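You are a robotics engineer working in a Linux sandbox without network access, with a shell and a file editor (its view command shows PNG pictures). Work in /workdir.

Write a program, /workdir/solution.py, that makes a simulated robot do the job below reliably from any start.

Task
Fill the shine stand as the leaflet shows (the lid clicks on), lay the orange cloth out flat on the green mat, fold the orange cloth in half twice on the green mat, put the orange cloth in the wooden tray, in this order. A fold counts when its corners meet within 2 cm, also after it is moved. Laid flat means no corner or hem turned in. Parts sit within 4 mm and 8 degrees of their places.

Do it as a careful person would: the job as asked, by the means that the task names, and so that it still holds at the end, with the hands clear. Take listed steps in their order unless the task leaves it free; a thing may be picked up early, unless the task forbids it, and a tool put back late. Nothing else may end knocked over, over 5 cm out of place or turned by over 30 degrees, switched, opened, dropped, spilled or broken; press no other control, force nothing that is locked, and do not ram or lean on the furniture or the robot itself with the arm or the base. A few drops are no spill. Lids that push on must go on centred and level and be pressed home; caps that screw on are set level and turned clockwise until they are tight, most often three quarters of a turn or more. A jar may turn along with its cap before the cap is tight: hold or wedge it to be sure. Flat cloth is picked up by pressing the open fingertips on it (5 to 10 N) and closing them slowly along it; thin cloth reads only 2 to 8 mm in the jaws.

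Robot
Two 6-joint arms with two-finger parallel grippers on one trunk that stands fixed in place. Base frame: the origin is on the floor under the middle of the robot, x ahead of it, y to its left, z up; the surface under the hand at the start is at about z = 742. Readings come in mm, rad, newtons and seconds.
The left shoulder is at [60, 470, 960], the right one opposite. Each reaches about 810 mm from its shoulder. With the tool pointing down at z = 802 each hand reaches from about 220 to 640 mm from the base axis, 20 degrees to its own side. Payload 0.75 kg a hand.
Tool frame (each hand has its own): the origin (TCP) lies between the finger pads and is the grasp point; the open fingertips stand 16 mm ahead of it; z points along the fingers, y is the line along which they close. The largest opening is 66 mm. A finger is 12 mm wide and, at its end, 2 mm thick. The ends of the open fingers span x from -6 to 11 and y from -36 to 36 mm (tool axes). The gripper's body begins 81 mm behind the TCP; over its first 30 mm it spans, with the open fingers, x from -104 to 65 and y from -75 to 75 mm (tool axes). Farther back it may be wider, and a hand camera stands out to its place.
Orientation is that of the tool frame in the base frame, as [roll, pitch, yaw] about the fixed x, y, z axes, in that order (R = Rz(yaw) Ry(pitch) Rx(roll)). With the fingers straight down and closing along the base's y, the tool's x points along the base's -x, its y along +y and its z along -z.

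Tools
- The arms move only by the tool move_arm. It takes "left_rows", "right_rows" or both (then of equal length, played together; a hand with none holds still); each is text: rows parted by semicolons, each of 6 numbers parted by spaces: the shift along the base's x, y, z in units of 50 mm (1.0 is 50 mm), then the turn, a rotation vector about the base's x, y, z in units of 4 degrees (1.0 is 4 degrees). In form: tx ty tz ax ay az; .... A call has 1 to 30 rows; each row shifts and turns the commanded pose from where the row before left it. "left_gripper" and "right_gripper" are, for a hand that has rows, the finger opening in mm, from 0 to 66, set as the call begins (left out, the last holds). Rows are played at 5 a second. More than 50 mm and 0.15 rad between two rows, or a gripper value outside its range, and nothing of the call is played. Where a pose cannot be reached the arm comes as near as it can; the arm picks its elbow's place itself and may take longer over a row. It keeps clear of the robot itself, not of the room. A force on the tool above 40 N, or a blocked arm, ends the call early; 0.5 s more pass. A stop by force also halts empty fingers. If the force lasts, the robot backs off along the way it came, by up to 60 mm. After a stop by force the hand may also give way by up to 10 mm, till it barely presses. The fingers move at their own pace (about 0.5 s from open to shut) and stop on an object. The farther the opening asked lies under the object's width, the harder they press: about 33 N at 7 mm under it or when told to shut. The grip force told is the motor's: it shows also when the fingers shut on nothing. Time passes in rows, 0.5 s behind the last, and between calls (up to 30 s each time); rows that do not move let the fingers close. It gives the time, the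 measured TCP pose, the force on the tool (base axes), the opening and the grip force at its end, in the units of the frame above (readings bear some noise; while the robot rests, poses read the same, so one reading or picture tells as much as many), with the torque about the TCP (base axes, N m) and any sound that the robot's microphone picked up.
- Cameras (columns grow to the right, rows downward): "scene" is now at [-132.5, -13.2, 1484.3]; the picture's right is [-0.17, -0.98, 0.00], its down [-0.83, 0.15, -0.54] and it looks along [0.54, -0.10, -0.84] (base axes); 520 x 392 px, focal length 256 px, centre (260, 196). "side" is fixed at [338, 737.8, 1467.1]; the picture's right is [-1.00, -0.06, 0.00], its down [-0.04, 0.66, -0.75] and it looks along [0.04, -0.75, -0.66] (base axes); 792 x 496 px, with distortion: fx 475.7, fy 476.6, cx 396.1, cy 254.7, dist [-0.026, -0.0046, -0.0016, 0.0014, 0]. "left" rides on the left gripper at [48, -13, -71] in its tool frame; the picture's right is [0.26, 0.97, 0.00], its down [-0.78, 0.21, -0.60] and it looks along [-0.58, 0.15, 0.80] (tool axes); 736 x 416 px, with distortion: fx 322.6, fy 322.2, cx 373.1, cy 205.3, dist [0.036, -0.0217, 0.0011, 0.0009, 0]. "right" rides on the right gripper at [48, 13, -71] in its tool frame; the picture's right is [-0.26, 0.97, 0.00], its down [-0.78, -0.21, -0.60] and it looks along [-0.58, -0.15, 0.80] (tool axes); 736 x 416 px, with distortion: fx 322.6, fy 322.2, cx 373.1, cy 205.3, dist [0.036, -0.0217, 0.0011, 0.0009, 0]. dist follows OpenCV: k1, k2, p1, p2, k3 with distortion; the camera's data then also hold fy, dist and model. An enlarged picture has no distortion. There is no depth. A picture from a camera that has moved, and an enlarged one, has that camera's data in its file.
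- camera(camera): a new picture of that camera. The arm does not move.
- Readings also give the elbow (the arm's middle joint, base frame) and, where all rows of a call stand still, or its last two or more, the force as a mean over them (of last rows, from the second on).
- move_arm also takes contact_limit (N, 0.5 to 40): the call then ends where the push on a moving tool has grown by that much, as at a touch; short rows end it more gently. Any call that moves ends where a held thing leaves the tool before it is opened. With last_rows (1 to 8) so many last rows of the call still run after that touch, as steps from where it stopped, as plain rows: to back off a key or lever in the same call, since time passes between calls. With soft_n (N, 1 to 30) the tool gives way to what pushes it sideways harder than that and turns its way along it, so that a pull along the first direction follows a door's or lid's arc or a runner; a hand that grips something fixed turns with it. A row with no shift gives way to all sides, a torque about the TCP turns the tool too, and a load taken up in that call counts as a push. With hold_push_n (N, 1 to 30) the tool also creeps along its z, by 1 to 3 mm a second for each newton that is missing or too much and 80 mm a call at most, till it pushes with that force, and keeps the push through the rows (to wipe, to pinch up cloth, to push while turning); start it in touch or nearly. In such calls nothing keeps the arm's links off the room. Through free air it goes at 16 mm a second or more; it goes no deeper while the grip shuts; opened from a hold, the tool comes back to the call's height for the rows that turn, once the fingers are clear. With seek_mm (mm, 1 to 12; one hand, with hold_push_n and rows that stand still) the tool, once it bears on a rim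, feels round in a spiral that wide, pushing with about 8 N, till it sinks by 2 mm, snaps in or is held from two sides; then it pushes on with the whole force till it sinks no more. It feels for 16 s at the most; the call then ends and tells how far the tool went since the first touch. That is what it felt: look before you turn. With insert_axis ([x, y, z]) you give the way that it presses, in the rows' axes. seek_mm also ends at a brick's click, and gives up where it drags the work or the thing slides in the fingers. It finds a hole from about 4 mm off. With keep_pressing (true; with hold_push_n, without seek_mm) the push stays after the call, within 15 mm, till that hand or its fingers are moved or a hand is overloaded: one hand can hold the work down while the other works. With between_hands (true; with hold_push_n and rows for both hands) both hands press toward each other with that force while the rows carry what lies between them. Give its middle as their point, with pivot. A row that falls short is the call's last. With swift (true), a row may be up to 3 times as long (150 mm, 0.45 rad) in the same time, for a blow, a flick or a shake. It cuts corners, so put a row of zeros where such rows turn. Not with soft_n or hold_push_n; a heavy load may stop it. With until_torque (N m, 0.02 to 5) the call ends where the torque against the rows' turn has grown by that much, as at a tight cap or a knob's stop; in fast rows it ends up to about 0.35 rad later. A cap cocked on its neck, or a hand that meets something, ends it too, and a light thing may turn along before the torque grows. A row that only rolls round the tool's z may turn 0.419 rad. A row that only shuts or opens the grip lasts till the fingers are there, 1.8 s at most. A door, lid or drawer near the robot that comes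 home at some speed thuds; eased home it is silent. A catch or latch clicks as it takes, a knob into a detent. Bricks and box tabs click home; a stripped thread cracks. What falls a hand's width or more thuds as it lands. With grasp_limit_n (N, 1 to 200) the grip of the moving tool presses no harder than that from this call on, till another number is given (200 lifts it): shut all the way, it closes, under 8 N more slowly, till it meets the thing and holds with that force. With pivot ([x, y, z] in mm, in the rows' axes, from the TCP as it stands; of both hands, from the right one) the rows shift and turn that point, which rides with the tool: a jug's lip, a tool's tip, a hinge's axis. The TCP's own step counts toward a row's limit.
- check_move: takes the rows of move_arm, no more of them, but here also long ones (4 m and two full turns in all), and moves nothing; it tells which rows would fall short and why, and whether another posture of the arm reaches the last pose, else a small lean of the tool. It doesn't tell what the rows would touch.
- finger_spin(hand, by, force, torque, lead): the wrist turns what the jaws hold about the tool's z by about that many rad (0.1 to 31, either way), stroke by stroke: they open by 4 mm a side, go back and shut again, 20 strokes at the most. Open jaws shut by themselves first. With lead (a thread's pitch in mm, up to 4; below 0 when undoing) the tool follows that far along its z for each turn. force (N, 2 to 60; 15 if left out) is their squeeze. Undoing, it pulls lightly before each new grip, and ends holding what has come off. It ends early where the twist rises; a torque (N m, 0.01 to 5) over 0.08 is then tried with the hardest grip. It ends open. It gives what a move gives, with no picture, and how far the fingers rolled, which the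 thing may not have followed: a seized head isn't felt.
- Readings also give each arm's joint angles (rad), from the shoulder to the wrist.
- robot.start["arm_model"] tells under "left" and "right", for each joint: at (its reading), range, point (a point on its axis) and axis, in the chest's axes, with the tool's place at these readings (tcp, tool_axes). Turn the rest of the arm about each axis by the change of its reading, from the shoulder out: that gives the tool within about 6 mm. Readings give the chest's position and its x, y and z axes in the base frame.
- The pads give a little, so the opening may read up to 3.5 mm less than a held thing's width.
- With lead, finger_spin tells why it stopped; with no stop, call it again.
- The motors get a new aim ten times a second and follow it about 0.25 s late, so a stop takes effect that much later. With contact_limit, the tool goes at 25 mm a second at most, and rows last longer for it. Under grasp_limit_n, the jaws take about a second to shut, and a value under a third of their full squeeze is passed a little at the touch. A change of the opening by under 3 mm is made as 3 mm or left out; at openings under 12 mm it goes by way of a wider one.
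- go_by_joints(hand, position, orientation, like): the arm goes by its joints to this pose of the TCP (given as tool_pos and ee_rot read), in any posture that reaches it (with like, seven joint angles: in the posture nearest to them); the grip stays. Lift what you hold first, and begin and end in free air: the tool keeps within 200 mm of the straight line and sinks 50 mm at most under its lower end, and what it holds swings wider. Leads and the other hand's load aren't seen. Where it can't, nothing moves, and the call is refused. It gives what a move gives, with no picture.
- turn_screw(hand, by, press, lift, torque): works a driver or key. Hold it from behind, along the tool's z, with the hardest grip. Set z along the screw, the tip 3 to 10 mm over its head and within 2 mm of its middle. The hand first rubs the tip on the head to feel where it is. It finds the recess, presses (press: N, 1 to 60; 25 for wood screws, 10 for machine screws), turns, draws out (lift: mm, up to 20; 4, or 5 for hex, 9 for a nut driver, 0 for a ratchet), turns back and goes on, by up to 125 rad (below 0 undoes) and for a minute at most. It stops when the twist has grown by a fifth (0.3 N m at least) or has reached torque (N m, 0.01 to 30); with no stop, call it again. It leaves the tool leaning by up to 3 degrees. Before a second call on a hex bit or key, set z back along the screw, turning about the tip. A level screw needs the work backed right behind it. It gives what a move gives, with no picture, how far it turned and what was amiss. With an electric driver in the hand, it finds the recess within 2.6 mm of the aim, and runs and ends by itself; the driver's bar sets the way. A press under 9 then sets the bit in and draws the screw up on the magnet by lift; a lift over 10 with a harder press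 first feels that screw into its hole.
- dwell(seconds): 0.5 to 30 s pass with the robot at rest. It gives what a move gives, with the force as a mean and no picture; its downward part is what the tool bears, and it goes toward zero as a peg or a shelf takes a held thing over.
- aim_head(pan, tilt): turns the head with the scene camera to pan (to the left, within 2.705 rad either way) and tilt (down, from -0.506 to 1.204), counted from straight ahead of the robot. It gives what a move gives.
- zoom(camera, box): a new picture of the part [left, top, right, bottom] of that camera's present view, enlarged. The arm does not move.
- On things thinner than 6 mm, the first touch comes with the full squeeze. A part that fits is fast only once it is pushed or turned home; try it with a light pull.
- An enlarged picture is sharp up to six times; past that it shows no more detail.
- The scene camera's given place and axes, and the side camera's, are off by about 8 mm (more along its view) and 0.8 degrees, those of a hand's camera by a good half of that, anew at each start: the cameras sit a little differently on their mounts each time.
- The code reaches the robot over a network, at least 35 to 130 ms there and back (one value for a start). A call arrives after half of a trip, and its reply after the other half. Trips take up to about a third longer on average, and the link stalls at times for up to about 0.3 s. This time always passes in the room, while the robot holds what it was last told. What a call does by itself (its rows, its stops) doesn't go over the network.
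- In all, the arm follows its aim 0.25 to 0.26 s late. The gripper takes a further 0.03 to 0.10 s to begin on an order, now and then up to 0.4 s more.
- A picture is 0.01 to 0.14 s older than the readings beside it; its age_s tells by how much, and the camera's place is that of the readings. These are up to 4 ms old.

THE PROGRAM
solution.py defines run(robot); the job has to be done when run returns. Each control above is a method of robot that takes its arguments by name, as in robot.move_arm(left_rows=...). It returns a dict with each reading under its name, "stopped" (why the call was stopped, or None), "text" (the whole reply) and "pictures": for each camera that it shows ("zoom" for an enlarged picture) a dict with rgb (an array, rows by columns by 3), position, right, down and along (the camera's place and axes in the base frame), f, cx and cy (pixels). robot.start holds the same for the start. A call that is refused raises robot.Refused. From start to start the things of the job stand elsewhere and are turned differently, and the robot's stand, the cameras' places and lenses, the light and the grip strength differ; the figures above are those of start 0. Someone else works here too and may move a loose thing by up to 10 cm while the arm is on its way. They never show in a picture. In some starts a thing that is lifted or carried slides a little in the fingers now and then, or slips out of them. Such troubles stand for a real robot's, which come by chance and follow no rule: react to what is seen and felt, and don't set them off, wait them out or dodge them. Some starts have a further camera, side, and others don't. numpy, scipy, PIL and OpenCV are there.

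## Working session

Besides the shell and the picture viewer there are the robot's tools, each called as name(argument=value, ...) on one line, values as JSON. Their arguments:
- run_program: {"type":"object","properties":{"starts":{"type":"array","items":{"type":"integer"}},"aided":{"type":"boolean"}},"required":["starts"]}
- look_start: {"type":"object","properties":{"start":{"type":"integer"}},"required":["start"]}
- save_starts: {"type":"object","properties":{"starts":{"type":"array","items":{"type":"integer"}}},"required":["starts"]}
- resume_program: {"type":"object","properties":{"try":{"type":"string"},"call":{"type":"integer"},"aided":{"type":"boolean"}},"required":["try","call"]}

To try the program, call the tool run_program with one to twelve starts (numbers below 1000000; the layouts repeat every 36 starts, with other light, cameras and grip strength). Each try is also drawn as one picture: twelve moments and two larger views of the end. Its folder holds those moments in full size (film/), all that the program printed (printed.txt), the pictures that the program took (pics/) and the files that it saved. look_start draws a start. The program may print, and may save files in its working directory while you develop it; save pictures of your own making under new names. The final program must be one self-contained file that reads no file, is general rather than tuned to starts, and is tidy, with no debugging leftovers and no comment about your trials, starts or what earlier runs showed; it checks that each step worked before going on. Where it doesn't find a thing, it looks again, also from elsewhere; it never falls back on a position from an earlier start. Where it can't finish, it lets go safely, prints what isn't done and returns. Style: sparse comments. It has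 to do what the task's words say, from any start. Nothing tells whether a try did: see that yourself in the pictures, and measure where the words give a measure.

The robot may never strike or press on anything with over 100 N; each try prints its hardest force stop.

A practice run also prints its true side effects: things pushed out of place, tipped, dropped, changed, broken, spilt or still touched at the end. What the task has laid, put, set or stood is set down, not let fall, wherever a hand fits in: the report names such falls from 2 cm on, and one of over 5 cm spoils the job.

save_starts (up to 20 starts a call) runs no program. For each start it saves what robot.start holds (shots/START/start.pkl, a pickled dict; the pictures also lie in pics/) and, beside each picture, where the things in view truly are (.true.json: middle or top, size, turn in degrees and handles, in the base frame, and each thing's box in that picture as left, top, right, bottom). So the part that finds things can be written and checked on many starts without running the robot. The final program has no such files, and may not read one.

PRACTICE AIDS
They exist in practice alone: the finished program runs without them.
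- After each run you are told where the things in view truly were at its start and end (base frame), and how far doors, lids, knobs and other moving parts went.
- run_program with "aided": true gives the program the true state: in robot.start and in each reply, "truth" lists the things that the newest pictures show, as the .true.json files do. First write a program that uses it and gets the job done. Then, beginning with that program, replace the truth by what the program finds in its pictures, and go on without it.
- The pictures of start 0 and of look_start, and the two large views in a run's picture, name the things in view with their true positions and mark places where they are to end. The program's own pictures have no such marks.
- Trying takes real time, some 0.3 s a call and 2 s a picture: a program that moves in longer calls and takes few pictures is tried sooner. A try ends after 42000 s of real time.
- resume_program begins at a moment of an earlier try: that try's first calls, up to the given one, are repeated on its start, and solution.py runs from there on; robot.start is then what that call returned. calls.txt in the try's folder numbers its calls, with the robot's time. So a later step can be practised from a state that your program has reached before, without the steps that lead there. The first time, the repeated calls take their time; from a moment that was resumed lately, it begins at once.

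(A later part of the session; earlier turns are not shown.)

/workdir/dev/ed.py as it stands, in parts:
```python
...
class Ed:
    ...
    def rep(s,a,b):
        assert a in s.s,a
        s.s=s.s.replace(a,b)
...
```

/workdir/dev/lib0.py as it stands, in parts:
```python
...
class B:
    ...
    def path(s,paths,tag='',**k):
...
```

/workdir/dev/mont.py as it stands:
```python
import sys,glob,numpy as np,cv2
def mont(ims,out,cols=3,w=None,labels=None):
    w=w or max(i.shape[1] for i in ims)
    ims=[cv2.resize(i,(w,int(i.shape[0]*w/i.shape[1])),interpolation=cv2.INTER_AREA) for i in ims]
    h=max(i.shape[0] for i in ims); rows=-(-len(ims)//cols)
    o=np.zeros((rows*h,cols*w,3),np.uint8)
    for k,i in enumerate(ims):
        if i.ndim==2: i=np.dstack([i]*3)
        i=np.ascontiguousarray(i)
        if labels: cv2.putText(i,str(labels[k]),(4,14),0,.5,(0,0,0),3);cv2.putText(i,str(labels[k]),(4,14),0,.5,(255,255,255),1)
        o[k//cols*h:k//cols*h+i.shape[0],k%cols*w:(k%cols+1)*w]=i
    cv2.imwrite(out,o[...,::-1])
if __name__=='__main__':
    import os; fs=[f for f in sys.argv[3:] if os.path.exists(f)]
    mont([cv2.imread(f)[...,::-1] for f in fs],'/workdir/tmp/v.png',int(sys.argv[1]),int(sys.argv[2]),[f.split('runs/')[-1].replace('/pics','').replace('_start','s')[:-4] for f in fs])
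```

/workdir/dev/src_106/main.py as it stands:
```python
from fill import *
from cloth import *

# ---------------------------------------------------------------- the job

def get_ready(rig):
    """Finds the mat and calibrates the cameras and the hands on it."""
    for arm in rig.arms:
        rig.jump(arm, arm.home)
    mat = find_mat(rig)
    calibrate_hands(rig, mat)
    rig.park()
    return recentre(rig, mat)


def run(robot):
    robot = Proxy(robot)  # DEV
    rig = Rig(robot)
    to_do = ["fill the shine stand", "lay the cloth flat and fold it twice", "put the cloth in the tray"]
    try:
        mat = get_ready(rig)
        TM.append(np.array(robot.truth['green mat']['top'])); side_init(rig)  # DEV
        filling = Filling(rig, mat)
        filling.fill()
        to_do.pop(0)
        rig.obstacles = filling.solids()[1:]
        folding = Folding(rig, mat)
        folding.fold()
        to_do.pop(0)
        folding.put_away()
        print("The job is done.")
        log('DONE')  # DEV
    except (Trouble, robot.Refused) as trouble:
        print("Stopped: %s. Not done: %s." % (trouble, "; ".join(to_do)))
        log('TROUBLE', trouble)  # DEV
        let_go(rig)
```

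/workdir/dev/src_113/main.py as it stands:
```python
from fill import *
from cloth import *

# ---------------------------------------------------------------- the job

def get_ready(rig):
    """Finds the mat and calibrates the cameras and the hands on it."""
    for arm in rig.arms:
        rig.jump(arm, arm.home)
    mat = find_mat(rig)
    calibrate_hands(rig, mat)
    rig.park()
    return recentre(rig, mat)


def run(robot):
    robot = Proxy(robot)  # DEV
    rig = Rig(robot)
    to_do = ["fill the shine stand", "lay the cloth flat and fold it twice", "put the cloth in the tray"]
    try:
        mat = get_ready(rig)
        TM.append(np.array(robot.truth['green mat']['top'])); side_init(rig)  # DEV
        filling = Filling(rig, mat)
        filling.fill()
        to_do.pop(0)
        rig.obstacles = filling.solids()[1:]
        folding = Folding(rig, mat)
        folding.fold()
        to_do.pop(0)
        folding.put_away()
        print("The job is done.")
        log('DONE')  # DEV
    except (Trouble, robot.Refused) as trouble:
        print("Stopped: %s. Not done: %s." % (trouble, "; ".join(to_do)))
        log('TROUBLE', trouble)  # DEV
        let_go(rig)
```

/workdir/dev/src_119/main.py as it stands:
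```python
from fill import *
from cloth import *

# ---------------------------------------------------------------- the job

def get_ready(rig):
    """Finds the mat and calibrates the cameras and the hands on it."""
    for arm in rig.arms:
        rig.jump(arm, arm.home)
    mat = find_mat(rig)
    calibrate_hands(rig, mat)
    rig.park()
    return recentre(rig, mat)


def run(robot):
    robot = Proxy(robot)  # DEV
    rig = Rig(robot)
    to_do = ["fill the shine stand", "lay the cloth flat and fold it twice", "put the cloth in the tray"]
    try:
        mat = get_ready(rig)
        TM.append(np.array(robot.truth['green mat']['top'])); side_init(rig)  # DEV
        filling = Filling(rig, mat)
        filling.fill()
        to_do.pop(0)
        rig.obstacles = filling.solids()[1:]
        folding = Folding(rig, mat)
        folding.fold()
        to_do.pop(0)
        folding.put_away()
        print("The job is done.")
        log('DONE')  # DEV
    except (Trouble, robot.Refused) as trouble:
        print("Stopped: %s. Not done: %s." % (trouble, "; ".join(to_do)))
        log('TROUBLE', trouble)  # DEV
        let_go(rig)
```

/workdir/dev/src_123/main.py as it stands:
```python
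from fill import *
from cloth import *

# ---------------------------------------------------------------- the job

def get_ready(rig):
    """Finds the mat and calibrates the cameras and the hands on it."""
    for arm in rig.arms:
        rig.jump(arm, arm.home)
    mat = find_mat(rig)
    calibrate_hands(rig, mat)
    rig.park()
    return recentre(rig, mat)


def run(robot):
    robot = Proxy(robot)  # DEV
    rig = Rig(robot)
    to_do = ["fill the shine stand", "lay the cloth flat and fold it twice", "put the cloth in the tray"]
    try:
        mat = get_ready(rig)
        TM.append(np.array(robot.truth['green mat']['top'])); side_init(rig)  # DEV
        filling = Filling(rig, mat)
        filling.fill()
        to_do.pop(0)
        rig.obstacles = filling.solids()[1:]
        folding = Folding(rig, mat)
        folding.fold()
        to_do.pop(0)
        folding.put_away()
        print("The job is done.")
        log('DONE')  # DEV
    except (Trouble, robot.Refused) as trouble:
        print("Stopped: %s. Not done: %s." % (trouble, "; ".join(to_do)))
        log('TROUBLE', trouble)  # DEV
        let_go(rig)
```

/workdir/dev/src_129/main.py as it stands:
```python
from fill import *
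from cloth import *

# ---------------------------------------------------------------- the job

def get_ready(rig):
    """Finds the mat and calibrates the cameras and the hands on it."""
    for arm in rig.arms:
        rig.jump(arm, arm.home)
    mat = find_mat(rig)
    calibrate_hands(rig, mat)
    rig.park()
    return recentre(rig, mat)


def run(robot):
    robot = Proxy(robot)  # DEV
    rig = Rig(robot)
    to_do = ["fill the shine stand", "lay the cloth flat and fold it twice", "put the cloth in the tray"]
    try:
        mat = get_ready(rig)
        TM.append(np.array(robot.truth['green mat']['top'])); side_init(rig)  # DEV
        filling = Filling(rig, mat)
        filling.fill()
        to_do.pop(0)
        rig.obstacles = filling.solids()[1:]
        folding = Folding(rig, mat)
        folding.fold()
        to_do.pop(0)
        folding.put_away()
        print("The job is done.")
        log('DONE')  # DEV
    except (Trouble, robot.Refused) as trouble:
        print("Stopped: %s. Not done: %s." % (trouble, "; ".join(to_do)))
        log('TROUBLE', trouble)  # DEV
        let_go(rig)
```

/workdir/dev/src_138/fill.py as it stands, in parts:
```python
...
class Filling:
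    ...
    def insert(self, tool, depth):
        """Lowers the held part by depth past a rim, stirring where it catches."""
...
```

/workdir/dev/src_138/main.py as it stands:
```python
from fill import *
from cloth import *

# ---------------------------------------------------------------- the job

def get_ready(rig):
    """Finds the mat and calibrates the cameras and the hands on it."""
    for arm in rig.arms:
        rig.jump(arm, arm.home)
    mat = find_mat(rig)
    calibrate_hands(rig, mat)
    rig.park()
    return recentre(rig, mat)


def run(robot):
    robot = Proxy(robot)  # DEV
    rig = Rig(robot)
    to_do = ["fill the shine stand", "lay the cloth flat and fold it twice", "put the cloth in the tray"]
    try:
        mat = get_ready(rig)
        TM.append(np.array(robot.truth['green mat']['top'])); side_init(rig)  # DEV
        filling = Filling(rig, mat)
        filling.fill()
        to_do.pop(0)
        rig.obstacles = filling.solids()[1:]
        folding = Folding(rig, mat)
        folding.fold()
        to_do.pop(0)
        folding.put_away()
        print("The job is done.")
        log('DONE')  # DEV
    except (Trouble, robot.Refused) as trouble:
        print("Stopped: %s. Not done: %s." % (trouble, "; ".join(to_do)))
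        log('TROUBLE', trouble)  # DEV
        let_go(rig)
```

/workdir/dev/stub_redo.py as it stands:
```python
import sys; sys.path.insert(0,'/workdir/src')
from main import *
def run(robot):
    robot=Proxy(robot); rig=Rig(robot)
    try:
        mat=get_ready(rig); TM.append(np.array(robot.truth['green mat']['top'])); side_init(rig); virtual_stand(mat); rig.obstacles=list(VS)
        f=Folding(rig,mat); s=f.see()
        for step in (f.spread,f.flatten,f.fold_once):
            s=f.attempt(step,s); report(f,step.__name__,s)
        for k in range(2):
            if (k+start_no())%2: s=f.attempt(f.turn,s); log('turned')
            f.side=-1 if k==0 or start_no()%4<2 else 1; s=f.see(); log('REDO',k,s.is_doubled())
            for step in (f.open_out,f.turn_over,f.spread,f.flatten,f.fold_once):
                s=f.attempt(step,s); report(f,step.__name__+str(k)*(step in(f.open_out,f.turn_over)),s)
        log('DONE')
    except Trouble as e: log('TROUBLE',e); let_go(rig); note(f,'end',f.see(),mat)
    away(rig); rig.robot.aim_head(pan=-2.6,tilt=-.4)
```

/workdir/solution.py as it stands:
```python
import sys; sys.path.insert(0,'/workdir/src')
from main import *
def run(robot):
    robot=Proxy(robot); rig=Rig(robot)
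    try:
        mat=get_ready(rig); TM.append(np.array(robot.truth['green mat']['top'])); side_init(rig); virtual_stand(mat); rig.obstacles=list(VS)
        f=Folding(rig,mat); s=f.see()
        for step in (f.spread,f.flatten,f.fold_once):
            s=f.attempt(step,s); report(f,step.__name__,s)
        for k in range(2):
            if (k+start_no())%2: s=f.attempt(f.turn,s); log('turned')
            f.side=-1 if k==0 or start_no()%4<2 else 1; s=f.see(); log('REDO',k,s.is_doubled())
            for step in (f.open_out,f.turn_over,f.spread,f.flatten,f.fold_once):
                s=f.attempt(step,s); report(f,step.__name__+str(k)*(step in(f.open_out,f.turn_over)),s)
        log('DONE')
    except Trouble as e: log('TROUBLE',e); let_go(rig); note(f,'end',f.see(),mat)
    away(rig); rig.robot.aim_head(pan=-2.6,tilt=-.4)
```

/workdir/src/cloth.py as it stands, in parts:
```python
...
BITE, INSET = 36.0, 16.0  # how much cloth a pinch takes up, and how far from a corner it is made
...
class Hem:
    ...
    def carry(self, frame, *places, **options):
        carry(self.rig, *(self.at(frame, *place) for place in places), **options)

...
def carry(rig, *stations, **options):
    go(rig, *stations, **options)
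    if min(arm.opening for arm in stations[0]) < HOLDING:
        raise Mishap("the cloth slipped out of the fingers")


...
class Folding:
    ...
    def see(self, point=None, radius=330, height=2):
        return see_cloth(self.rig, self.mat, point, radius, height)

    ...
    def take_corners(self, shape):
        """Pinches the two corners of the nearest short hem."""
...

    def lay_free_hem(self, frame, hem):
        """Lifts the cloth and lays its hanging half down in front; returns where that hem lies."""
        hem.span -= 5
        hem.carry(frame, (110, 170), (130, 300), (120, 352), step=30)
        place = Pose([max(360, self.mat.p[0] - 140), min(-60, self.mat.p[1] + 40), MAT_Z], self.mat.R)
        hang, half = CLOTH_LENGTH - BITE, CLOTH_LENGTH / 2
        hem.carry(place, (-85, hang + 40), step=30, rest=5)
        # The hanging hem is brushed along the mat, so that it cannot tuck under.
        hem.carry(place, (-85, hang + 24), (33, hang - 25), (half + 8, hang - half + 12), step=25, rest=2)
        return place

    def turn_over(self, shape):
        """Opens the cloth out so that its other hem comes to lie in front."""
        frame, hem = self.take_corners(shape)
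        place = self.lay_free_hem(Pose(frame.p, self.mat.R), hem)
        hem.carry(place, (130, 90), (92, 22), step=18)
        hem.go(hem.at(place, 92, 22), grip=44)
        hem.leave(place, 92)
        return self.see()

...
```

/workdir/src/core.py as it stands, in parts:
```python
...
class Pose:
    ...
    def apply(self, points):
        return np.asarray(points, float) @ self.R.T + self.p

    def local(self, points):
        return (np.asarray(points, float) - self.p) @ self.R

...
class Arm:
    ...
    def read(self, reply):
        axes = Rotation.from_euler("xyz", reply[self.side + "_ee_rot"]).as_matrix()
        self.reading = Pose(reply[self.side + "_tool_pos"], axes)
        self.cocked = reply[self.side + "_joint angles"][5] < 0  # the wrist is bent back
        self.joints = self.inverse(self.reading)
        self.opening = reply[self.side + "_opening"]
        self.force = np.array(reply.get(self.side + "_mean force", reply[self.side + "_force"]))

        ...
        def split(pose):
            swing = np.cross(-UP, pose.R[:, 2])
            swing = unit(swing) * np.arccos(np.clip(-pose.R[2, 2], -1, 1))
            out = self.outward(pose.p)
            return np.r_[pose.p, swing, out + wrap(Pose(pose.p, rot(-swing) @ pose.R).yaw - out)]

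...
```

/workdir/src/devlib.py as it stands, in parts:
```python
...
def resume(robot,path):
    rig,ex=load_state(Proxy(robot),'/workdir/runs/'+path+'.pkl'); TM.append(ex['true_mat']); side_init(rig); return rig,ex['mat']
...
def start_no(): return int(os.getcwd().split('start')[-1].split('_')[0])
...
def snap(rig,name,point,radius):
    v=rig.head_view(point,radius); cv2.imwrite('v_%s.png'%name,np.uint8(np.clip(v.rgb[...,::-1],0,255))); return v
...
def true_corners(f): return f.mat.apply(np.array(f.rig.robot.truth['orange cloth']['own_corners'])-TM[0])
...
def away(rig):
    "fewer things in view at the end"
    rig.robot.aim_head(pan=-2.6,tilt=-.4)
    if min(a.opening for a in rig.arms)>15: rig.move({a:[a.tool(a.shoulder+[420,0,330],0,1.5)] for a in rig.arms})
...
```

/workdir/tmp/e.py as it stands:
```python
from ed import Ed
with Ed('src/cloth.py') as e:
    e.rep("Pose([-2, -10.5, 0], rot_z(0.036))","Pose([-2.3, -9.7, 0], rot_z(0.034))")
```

```bash
cd /workdir; cp dev/solution_138.py solution.py; for d in runs/147_start*; do echo == $d; sed -n '/REDO 0/,$p' $d/log.txt | grep -E "RESULT|REDO|TROUBLE|SAY|STOPPED|turned|TEXT [0-9]|TEXT close|is_flat|NOTE turn|DONE" | uniq | cut -c1-150; done; python3 dev/mont.py 5 320 runs/147_start*/v_open_out0.png runs/147_start*/v_turn_over0.png runs/147_start*/v_end.png
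```

```text
== runs/147_start961
REDO 0 True
RESULT layers left 2.2 [-6,0,0] [1,1,1,70]
NOTE turn_over0 FL,FR,NR,NL [[-91,181,1],[-87,-109,3],[-180,-122,1],[-164,158,1]] seen 
RESULT flat 0.98 [296,355,278,304]
is_flat [295,366,299,336] [4,2,4,2] [114,89,68,81] 0 1.015
is_flat [303,366,298,342] [5,2,4,2] [113,90,69,81] 0 1.032
TROUBLE the cloth does not lie flat
== runs/147_start968
REDO 0 True
RESULT layers left 2.6 [-7,1,0] [1,1,1,75]
NOTE turn_over0 FL,FR,NR,NL [[-86,187,2],[-80,-107,3],[-197,-104,1],[-154,179,1]] seen 
RESULT flat 0.91 [296,348,284,282]
TROUBLE the cloth does not lie flat
== runs/147_start975
REDO 0 True
RESULT layers left 2.2 [-7,-2,0] [1,1,1,78]
NOTE turn_over0 FL,FR,NR,NL [[-85,185,4],[-80,-98,16],[-195,-115,1],[-164,160,1]] seen 
SAY spread no two corners of the cloth are in sight
TROUBLE no two corners of the cloth are in sight
== runs/147_start977
REDO 0 True
RESULT layers left 2.2 [-11,4,0] [1,1,1,71]
NOTE turn_over0 FL,FR,NR,NL [[-78,188,5],[-78,-101,16],[-196,-101,1],[-140,154,2]] seen 
SAY spread no two corners of the cloth are in sight
TROUBLE no two corners of the cloth are in sight
== runs/147_start980
REDO 0 True
RESULT layers left 2.8 [-9,3,0] [1,1,1,75]
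NOTE turn_over0 FL,FR,NR,NL [[-41,186,3],[-73,-105,2],[-196,-98,1],[-149,174,2]] seen 
RESULT flat 0.98 [299,351,272,295]
is_flat [298,364,300,316] [2,3,1,3] [120,89,81,87] 0 1.015
is_flat [301,361,300,325] [3,3,2,3] [108,94,82,86] 0 1.023
TROUBLE the cloth does not lie flat
== runs/147_start981
REDO 0 True
RESULT layers left 2.3 [-11,0,0] [1,1,2,91]
NOTE turn_over0 FL,FR,NR,NL [[-74,187,4],[-73,-110,4],[-192,-110,1],[-183,189,1]] seen 
RESULT flat 1.0 [300,347,295,349]
is_flat [298,362,302,360] [1,2,3,2] [88,92,83,77] 0 1.031
RESULT flat 1.0 [300,350,296,352]
is_flat [298,362,302,360] [1,2,3,2] [88,92,83,77] 0 1.031
RESULT f1 xy 14 3d 14 [[2, -13, 2], [6, -7, 2]]
REDO 1 True
RESULT layers left 2.3 [-2,0,0] [1,1,1,75]
NOTE turn_over1 FL,FR,NR,NL [[-69,187,2],[-64,-106,3],[-196,-110,1],[-153,160,1]] seen 
RESULT flat 0.98 [299,349,265,289]
is_flat [301,362,299,307] [4,1,2,2] [107,92,83,85] 0 1.013
is_flat [301,359,300,308] [3,2,3,2] [112,94,81,84] 0 1.015
TROUBLE the cloth does not lie flat
== runs/147_start983
REDO 0 True
RESULT layers left 2.3 [-8,1,0] [1,1,1,75]
NOTE turn_over0 FL,FR,NR,NL [[-62,184,4],[-59,-104,14],[-197,-117,1],[-168,162,1]] seen 
RESULT flat 1.0 [298,355,295,337]
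is_flat [298,363,297,357] [1,2,2,2] [89,89,87,78] 0 1.027
RESULT flat 1.0 [298,359,296,347]
is_flat [298,363,297,357] [1,2,2,2] [89,89,87,78] 0 1.027
RESULT f1 xy 10 3d 10 [[3, -8, 3], [9, -4, -1]]
REDO 1 True
RESULT layers right 2.3 [-6,2,0] [1,7,82,1]
NOTE turn_over1 FL,FR,NR,NL [[-64,182,3],[-61,-107,5],[-191,-120,1],[-193,180,2]] seen 
RESULT flat 1.0 [300,348,296,344]
is_flat [301,363,300,360] [1,2,2,2] [90,92,83,85] 0 1.041
RESULT flat 1.0 [300,355,299,352]
is_flat [301,363,300,360] [1,2,2,2] [90,92,83,85] 0 1.041
RESULT f1 xy 11 3d 11 [[0, -11, 1], [6, -7, 1]]
DONE
== runs/147_start986
REDO 0 True
RESULT layers left 2.5 [-11,-2,0] [1,1,1,76]
NOTE turn_over0 FL,FR,NR,NL [[-23,189,3],[-32,-102,14],[-145,-111,1],[-114,179,1]] seen 
RESULT flat 0.98 [298,352,268,297]
is_flat [296,362,297,329] [13,2,3,2] [81,90,89,85] 0 1.012
is_flat [298,359,297,329] [6,2,3,2] [93,93,89,83] 0 1.018
TROUBLE the cloth does not lie flat
== runs/147_start988
REDO 0 True
RESULT layers left 2.2 [-3,4,0] [1,1,1,72]
NOTE turn_over0 FL,FR,NR,NL [[-70,186,3],[-84,-104,13],[-200,-102,1],[-146,169,1]] seen 
STOPPED 124 stopped in row 3 (left hand): the held thing left the tool; the commanded pose is now the measured one
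SAY spread the pinch missed
RESULT flat 0.98 [297,356,273,285]
is_flat [301,361,295,311] [2,3,1,2] [104,92,84,86] 0 1.003
is_flat [302,361,296,314] [2,2,1,2] [102,90,84,82] 0 1.006
TROUBLE the cloth does not lie flat
== runs/147_start990
REDO 0 True
RESULT layers left 2.6 [110,3,0] [68,1,1,79]
SAY open_out both layers came up
RESULT layers right 2.7 [-1,4,0] [1,1,71,2]
NOTE turn_over0 FL,FR,NR,NL [[-55,195,3],[-81,-100,1],[-187,-74,1],[-146,223,1]] seen 
RESULT flat 1.0 [298,349,293,349]
is_flat [300,358,301,357] [1,2,2,2] [88,92,82,74] 0 1.025
RESULT flat 1.0 [298,348,297,356]
is_flat [300,358,301,357] [1,2,2,2] [88,92,82,74] 0 1.025
RESULT f1 xy 9 3d 9 [[8, 1, 2], [-3, 3, 0]]
turned
REDO 1 True
RESULT layers right 2.7 [0,-4,0] [3,1,74,1]
NOTE turn_over1 FL,FR,NR,NL [[-77,182,4],[-67,-108,3],[-192,-115,1],[-175,180,1]] seen 
RESULT flat 0.99 [299,350,275,319]
is_flat [290,362,301,342] [6,2,2,2] [101,97,79,84] 0 1.026
RESULT flat 1.0 [300,352,275,326]
is_flat [290,362,301,342] [6,2,2,2] [101,97,79,84] 0 1.026
RESULT f1 xy 44 3d 44 [[37, -22, 4], [-15, 5, 0]]
DONE
```

View /workdir/tmp/v.png

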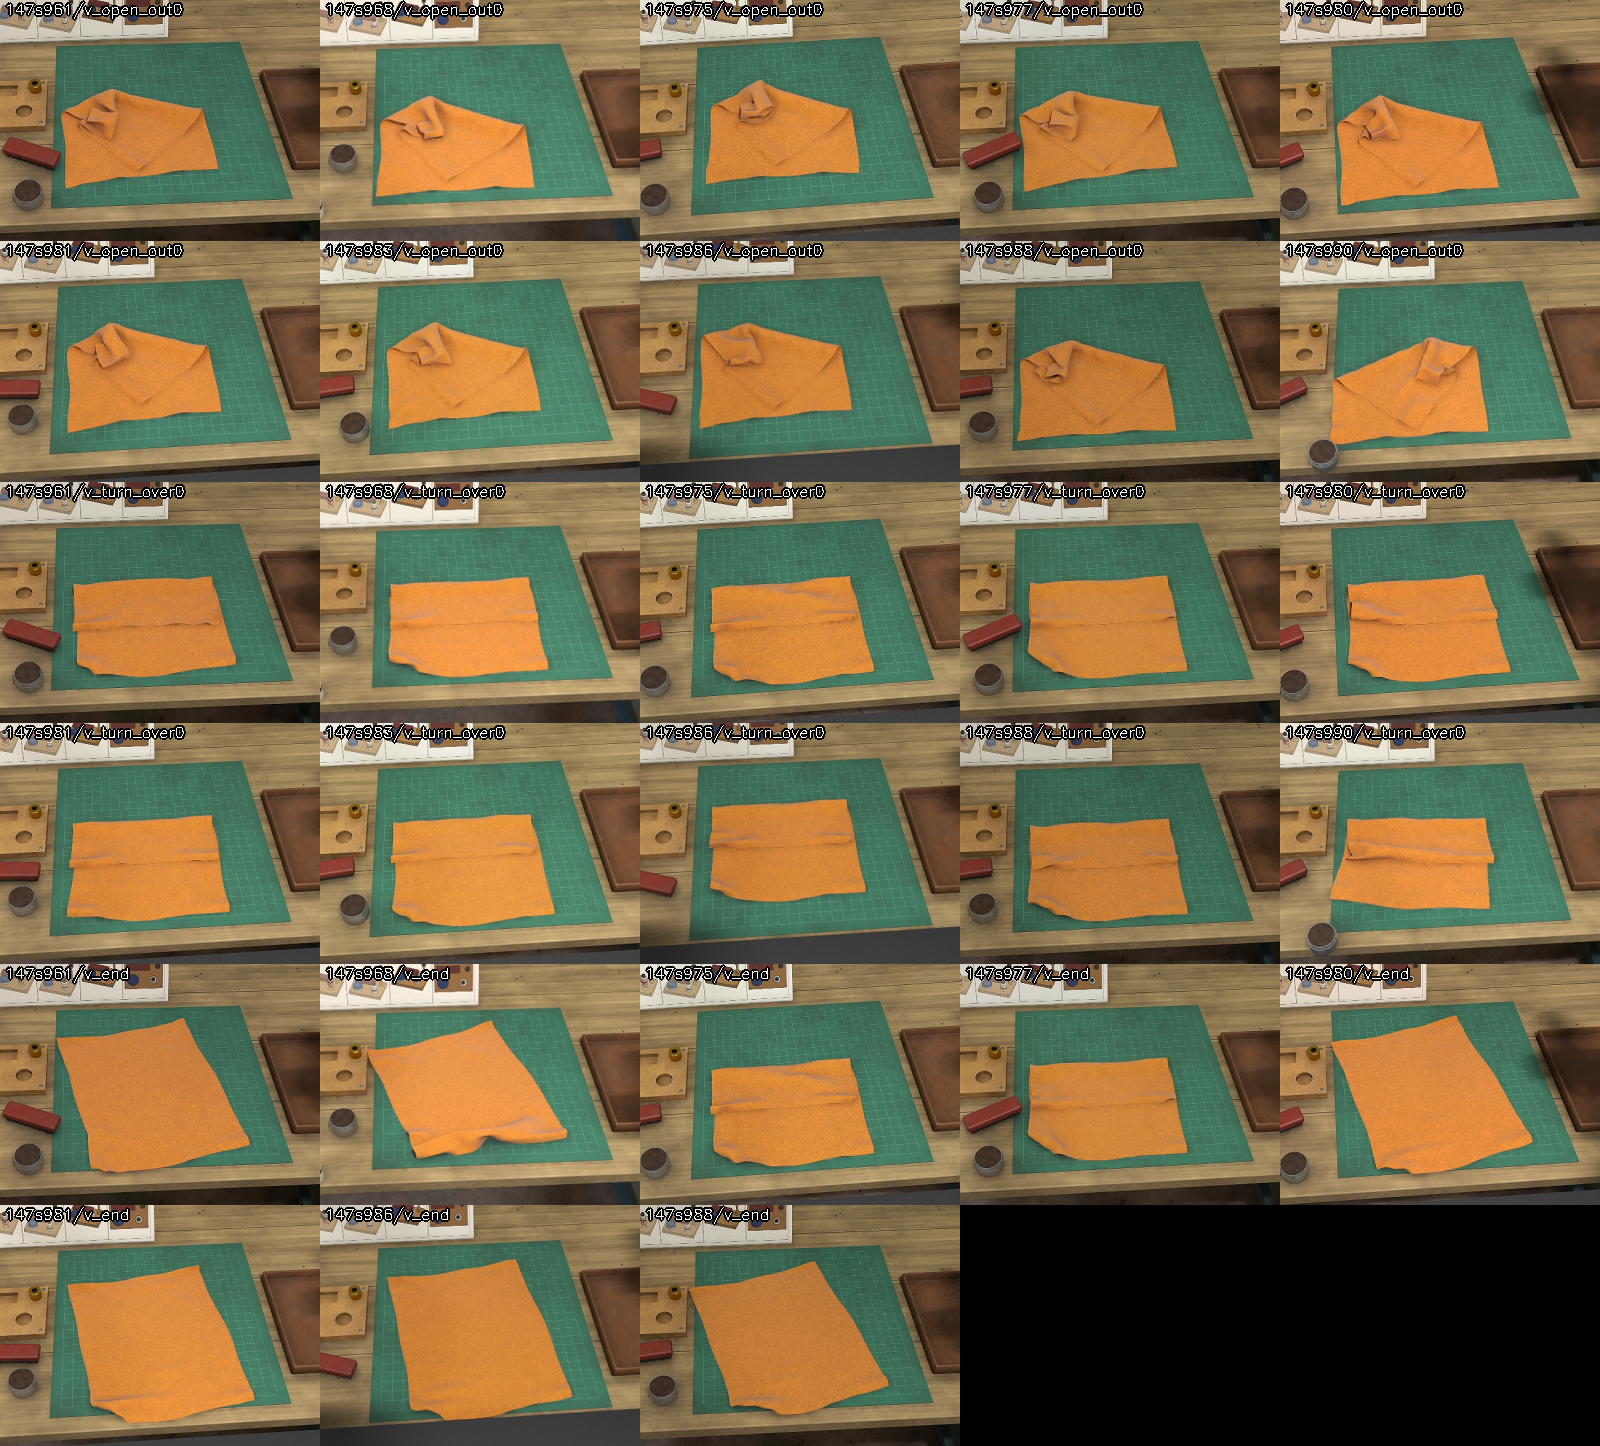

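```bash
cd /workdir; grep "state open_out0" runs/147_start977/log.txt; python3 - <<'E'
import glob,re,numpy as np
rows=[]
for f in sorted(glob.glob('runs/1*_start*/log.txt')):
    L=open(f).read().split('\n')
    for i,l in enumerate(L):
        if l.startswith('is_flat') and i+2<len(L) and L[i+2].startswith('RESULT flat'):
            s=eval(l.split()[1]); k=eval(l.split()[2]); a=eval(l.split()[3]); t=eval(L[i+2].split()[3])
            rows.append((f.split('/')[1],s,k,a,t,L[i+2].split()[2]))
print(len(rows))
d=np.array([[abs(r[1][1]-r[1][3]),abs(r[1][0]-r[1][2])] for r in rows])
print(np.percentile(d,[50,90,97,99,100],axis=0).T)
for r,x in zip(rows,d):
    if x.max()>11 or min(r[4][1],r[4][3])<336 or min(r[4][0],r[4][2])<280: print(*r)
E
cat > solution.py <<'E'
import sys; sys.path.insert(0,'/workdir/src')
from main import *
def run(robot):
    rig,mat=resume(robot,'147_start%d/open_out0'%start_no()); f=Folding(rig,mat); s=f.see()
    frame,hem=f.take_corners(s); frame=Pose(frame.p,mat.R); hem.span-=5
    place = Pose([max(360, mat.p[0] - 140), min(-60, mat.p[1] + 40), MAT_Z], mat.R)
    hang, half = CLOTH_LENGTH - BITE, CLOTH_LENGTH / 2
    for k,(F,p,r) in enumerate([(frame,(110,170),0),(frame,(130,300),0),(frame,(120,352),3),(place,(-85,hang+40),5),(place,(-85,hang+24),0),(place,(-40,hang+5),0),(place,(33,hang-25),0),(place,(half+8,hang-half+12),0)]):
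        hem.carry(F,p,step=30,rest=r); snap(rig,'s%d'%k,F.apply([p[0],40,60]),260); log(k,I(place.local(true_corners(f))))
    away(rig)
E
```

```text
state open_out0 at call 124
117
[[ 3.    8.4  19.04 20.   24.  ]
 [10.   13.   14.52 15.84 16.  ]]
100_start104 [302, 349, 290, 356] [2, 3, 1, 1] [86, 92, 92, 81] [291, 351, 299, 355] 1.0
100_start12 [303, 354, 290, 356] [1, 3, 1, 2] [87, 86, 94, 80] [290, 355, 301, 355] 1.0
100_start192 [302, 355, 289, 355] [1, 3, 1, 2] [86, 89, 94, 81] [290, 355, 300, 356] 1.0
100_start212 [297, 371, 303, 355] [1, 3, 1, 2] [88, 92, 70, 83] [300, 357, 297, 352] 1.0
101_start248 [301, 349, 289, 358] [2, 3, 1, 2] [88, 94, 93, 80] [290, 351, 297, 356] 1.0
101_start356 [303, 351, 290, 357] [1, 3, 1, 1] [88, 92, 94, 80] [291, 352, 301, 356] 1.0
101_start428 [302, 350, 290, 357] [2, 3, 2, 1] [82, 95, 93, 81] [291, 351, 299, 357] 1.0
101_start516 [303, 353, 287, 357] [1, 3, 2, 1] [89, 90, 94, 80] [288, 353, 299, 357] 1.0
101_start588 [302, 350, 300, 364] [1, 3, 4, 2] [84, 91, 100, 85] [300, 352, 299, 353] 1.0
102_start500 [302, 349, 289, 353] [1, 2, 1, 1] [87, 89, 94, 82] [291, 350, 299, 353] 1.0
102_start536 [302, 351, 289, 354] [1, 3, 2, 1] [85, 93, 95, 80] [290, 352, 299, 354] 1.0
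104_start720 [302, 355, 288, 355] [1, 1, 2, 2] [90, 88, 92, 82] [289, 356, 300, 356] 1.0
104_start735 [303, 355, 291, 355] [2, 2, 1, 2] [89, 86, 93, 78] [291, 356, 299, 355] 1.0
118_start901 [302, 351, 290, 355] [1, 2, 2, 1] [89, 94, 97, 80] [291, 353, 300, 358] 0.99
118_start908 [302, 354, 289, 355] [1, 3, 2, 2] [88, 90, 91, 79] [289, 354, 300, 355] 1.0
118_start909 [300, 354, 288, 354] [1, 2, 2, 2] [90, 90, 93, 77] [289, 355, 299, 354] 0.98
118_start910 [303, 353, 287, 355] [1, 2, 2, 1] [90, 94, 95, 80] [288, 354, 301, 356] 0.99
118_start911 [303, 354, 288, 356] [1, 1, 2, 2] [90, 89, 93, 82] [288, 355, 300, 357] 0.99
129_start936 [303, 349, 288, 355] [1, 2, 2, 2] [90, 95, 95, 83] [288, 351, 301, 356] 1.0
129_start937 [301, 340, 291, 358] [2, 3, 3, 2] [90, 91, 97, 78] [293, 342, 300, 358] 0.98
129_start940 [301, 353, 288, 352] [1, 2, 2, 1] [90, 93, 95, 79] [289, 353, 299, 353] 1.0
129_start944 [302, 350, 288, 357] [1, 2, 1, 2] [88, 91, 92, 79] [289, 351, 299, 356] 1.0
129_start946 [299, 352, 288, 340] [1, 2, 2, 2] [92, 97, 93, 77] [288, 353, 297, 340] 0.99
142_start972 [301, 352, 288, 354] [2, 2, 2, 1] [88, 94, 92, 81] [289, 354, 299, 355] 1.0
142_start979 [301, 355, 287, 355] [1, 3, 2, 2] [91, 88, 94, 79] [288, 356, 297, 355] 1.0
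142_start979 [289, 360, 292, 340] [4, 3, 2, 2] [82, 95, 86, 76] [294, 359, 290, 339] 0.97
142_start979 [283, 359, 297, 360] [4, 3, 3, 3] [79, 90, 76, 82] [296, 358, 283, 356] 0.97
145_start961 [293, 365, 294, 341] [2, 2, 2, 2] [88, 89, 87, 84] [297, 360, 293, 320] 0.96
145_start968 [300, 352, 288, 356] [2, 2, 2, 1] [85, 92, 95, 82] [290, 353, 296, 354] 1.0
145_start980 [301, 355, 288, 351] [1, 2, 1, 1] [87, 86, 95, 81] [290, 356, 299, 351] 1.0
145_start980 [301, 345, 299, 365] [4, 3, 3, 2] [77, 87, 94, 82] [301, 349, 296, 352] 1.0
147_start968 [302, 351, 290, 355] [2, 3, 2, 2] [83, 92, 96, 79] [291, 353, 299, 354] 1.0
147_start975 [301, 352, 289, 351] [1, 2, 2, 2] [90, 91, 94, 79] [290, 353, 298, 353] 1.0
147_start980 [298, 353, 287, 341] [2, 3, 1, 1] [86, 89, 96, 80] [289, 354, 296, 340] 0.98
147_start981 [300, 353, 288, 354] [1, 2, 2, 1] [90, 92, 94, 79] [289, 354, 297, 355] 1.0
147_start983 [300, 352, 288, 353] [1, 2, 2, 1] [90, 91, 93, 81] [289, 353, 298, 355] 0.99
147_start988 [301, 354, 288, 356] [2, 2, 2, 2] [92, 88, 94, 80] [289, 355, 299, 357] 1.0
147_start990 [290, 362, 301, 342] [6, 2, 2, 2] [101, 97, 79, 84] [300, 352, 275, 326] 1.0
```

resume_program(try="147_start977", call=124, aided=true)

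```text
start 977: the program ran to its end; ended at 234 s after 29 calls; force stops 0; side effects: sh cloth is still touched; picture: runs/148_start977/film.png
truly, at the start (base frame, mm): small wax tin middle [346.0, 110.0, 754.0], turned 154.0 degrees; white lotion bottle middle [350.0, 238.0, 775.0], turned -147.0 degrees; red shine brush middle [446.0, 107.0, 756.0], turned 115.0 degrees; dauber middle [455.0, 280.0, 797.0], turned -90.0 degrees; blue tin lid middle [590.0, 302.0, 745.0], turned -35.0 degrees; orange cloth middle [527.0, -128.0, 753.0], its own corners [[588.0, -10.0, 744.0], [685.0, -136.0, 743.0], [512.0, -275.0, 743.0], [336.0, -83.0, 743.0]], 51% lying open; green mat top [545.0, -150.0, 742.0], turned -90.0 degrees; wooden tray top [515.0, -500.0, 745.0], turned -90.0 degrees; steel shank middle [405.0, 400.0, 762.0], turned 0.0 degrees; wooden tray middle [515.0, -500.0, 753.0], turned -90.0 degrees; cork filler middle [510.0, 400.0, 762.0], turned 0.0 degrees
truly, at the end (base frame, mm): small wax tin middle [346.0, 110.0, 754.0], turned 154.0 degrees; white lotion bottle middle [350.0, 238.0, 775.0], turned -147.0 degrees; red shine brush middle [446.0, 107.0, 756.0], turned 115.0 degrees; dauber middle [455.0, 280.0, 797.0], turned -90.0 degrees; blue tin lid middle [590.0, 302.0, 745.0], turned -35.0 degrees; orange cloth middle [510.0, -117.0, 788.0], its own corners [[589.0, 26.0, 888.0], [587.0, -242.0, 896.0], [372.0, -270.0, 743.0], [363.0, 30.0, 743.0]], 65% lying open; green mat top [545.0, -150.0, 742.0], turned -90.0 degrees; wooden tray top [515.0, -500.0, 745.0], turned -90.0 degrees; leaflet middle [880.0, 59.0, 873.0], turned -90.0 degrees; wooden tray middle [515.0, -500.0, 753.0], turned -90.0 degrees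; cork filler middle [510.0, 400.0, 762.0], turned 0.0 degrees; steel shank middle [405.0, 400.0, 762.0], turned 0.0 degrees
```

```bash
cd /workdir; cp dev/solution_138.py solution.py; grep -v TEXT runs/148_start977/log.txt; python3 dev/mont.py 4 400 runs/148_start977/v_s?.png
```

```text
still 1190 0
shut 11 l -1.5 1.6 -0.8 F-1 4 8 o2.3 r 0.8 1.6 -0.4 F0 0 10 o2.3
lift 12 l -1.7 1.2 -3.9 F1 -1 -3 o2.3 r -1.9 1.0 0.3 F0 -1 -2 o2.2
0 [[85,147,167],[83,-120,176],[67,2,157],[105,80,39]]
1 [[107,148,290],[100,-122,309],[96,-102,1],[173,101,2]]
2 [[99,149,344],[93,-122,361],[117,-149,38],[150,139,36]]
3 [[-82,140,350],[-87,-137,367],[-77,-166,42],[-48,119,35]]
4 [[-81,140,337],[-86,-135,349],[-73,-162,25],[-48,128,20]]
5 [[-38,141,318],[-41,-137,328],[-54,-159,3],[-14,109,1]]
6 [[34,139,286],[31,-137,294],[-33,-162,1],[-41,138,1]]
7 [[184,135,146],[181,-133,153],[-33,-161,1],[-42,139,1]]
```

View /workdir/tmp/v.png

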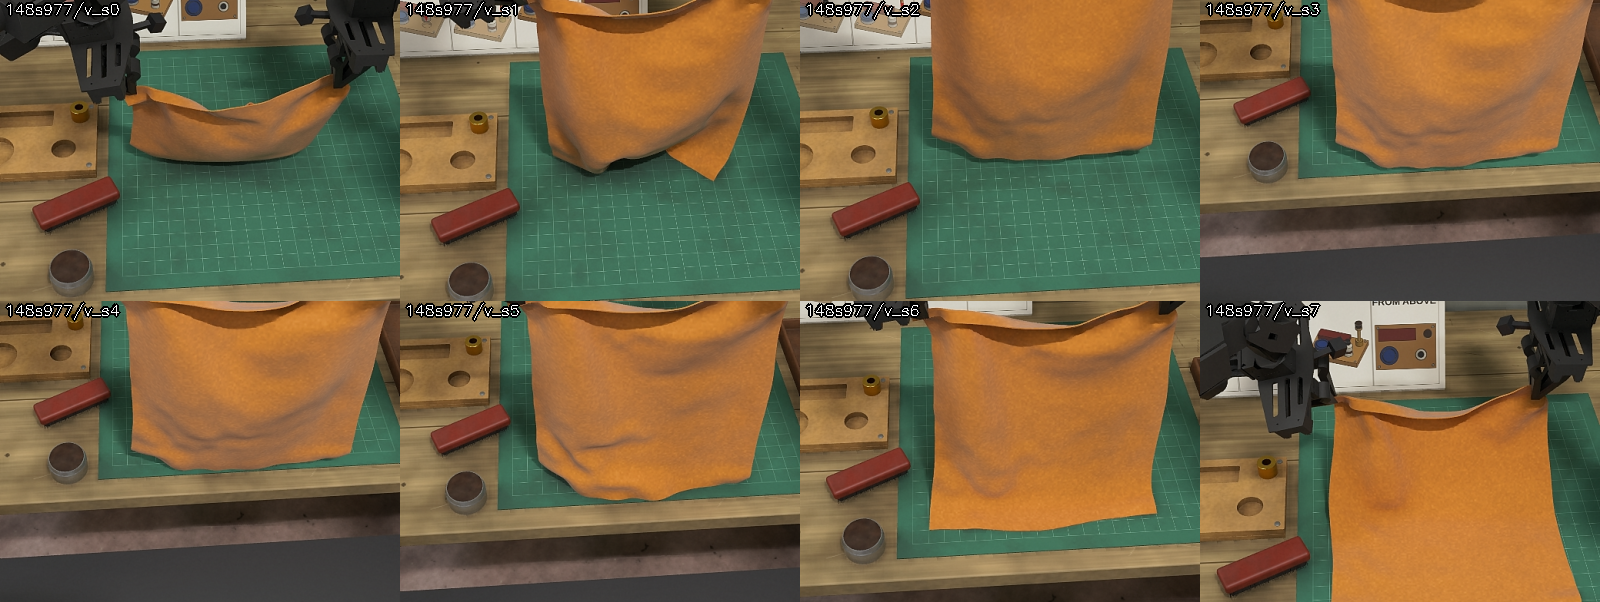

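```bash
cd /workdir
PYTHONPATH=dev python3 - <<'E'
from ed import Ed
with Ed('src/cloth.py') as e:
    e.rep("def lay_free_hem(self, frame, hem):","def lay_free_hem(self, frame, hem, curled=False):")
    e.rep("""        hem.carry(place, (-85, hang + 24), (33, hang - 25), (half + 8, hang - half + 12), step=25, rest=2)
""","""        if curled:
            hem.carry(place, (-85, hang + 8), (-60, hang), (20, hang - 8), step=12)
        hem.carry(place, *[(-85, hang + 24)] * (not curled), (33, hang - 25), (half + 8, hang - half + 12), step=25, rest=2)
""")
    e.rep("self.lay_free_hem(Pose(frame.p, self.mat.R), hem)","self.lay_free_hem(Pose(frame.p, self.mat.R), hem, True)")
with Ed('dev/stub_redo.py') as e:
    e.rep("f.side=-1 if k==0 or start_no()%4<2 else 1;","f.side=-1 if (k+start_no()//2)%2 else 1;")
E
cp dev/stub_redo.py solution.py; python3 -c "import runpy; runpy.run_path('solution.py'); print('imports')"
```

```text
imports
```

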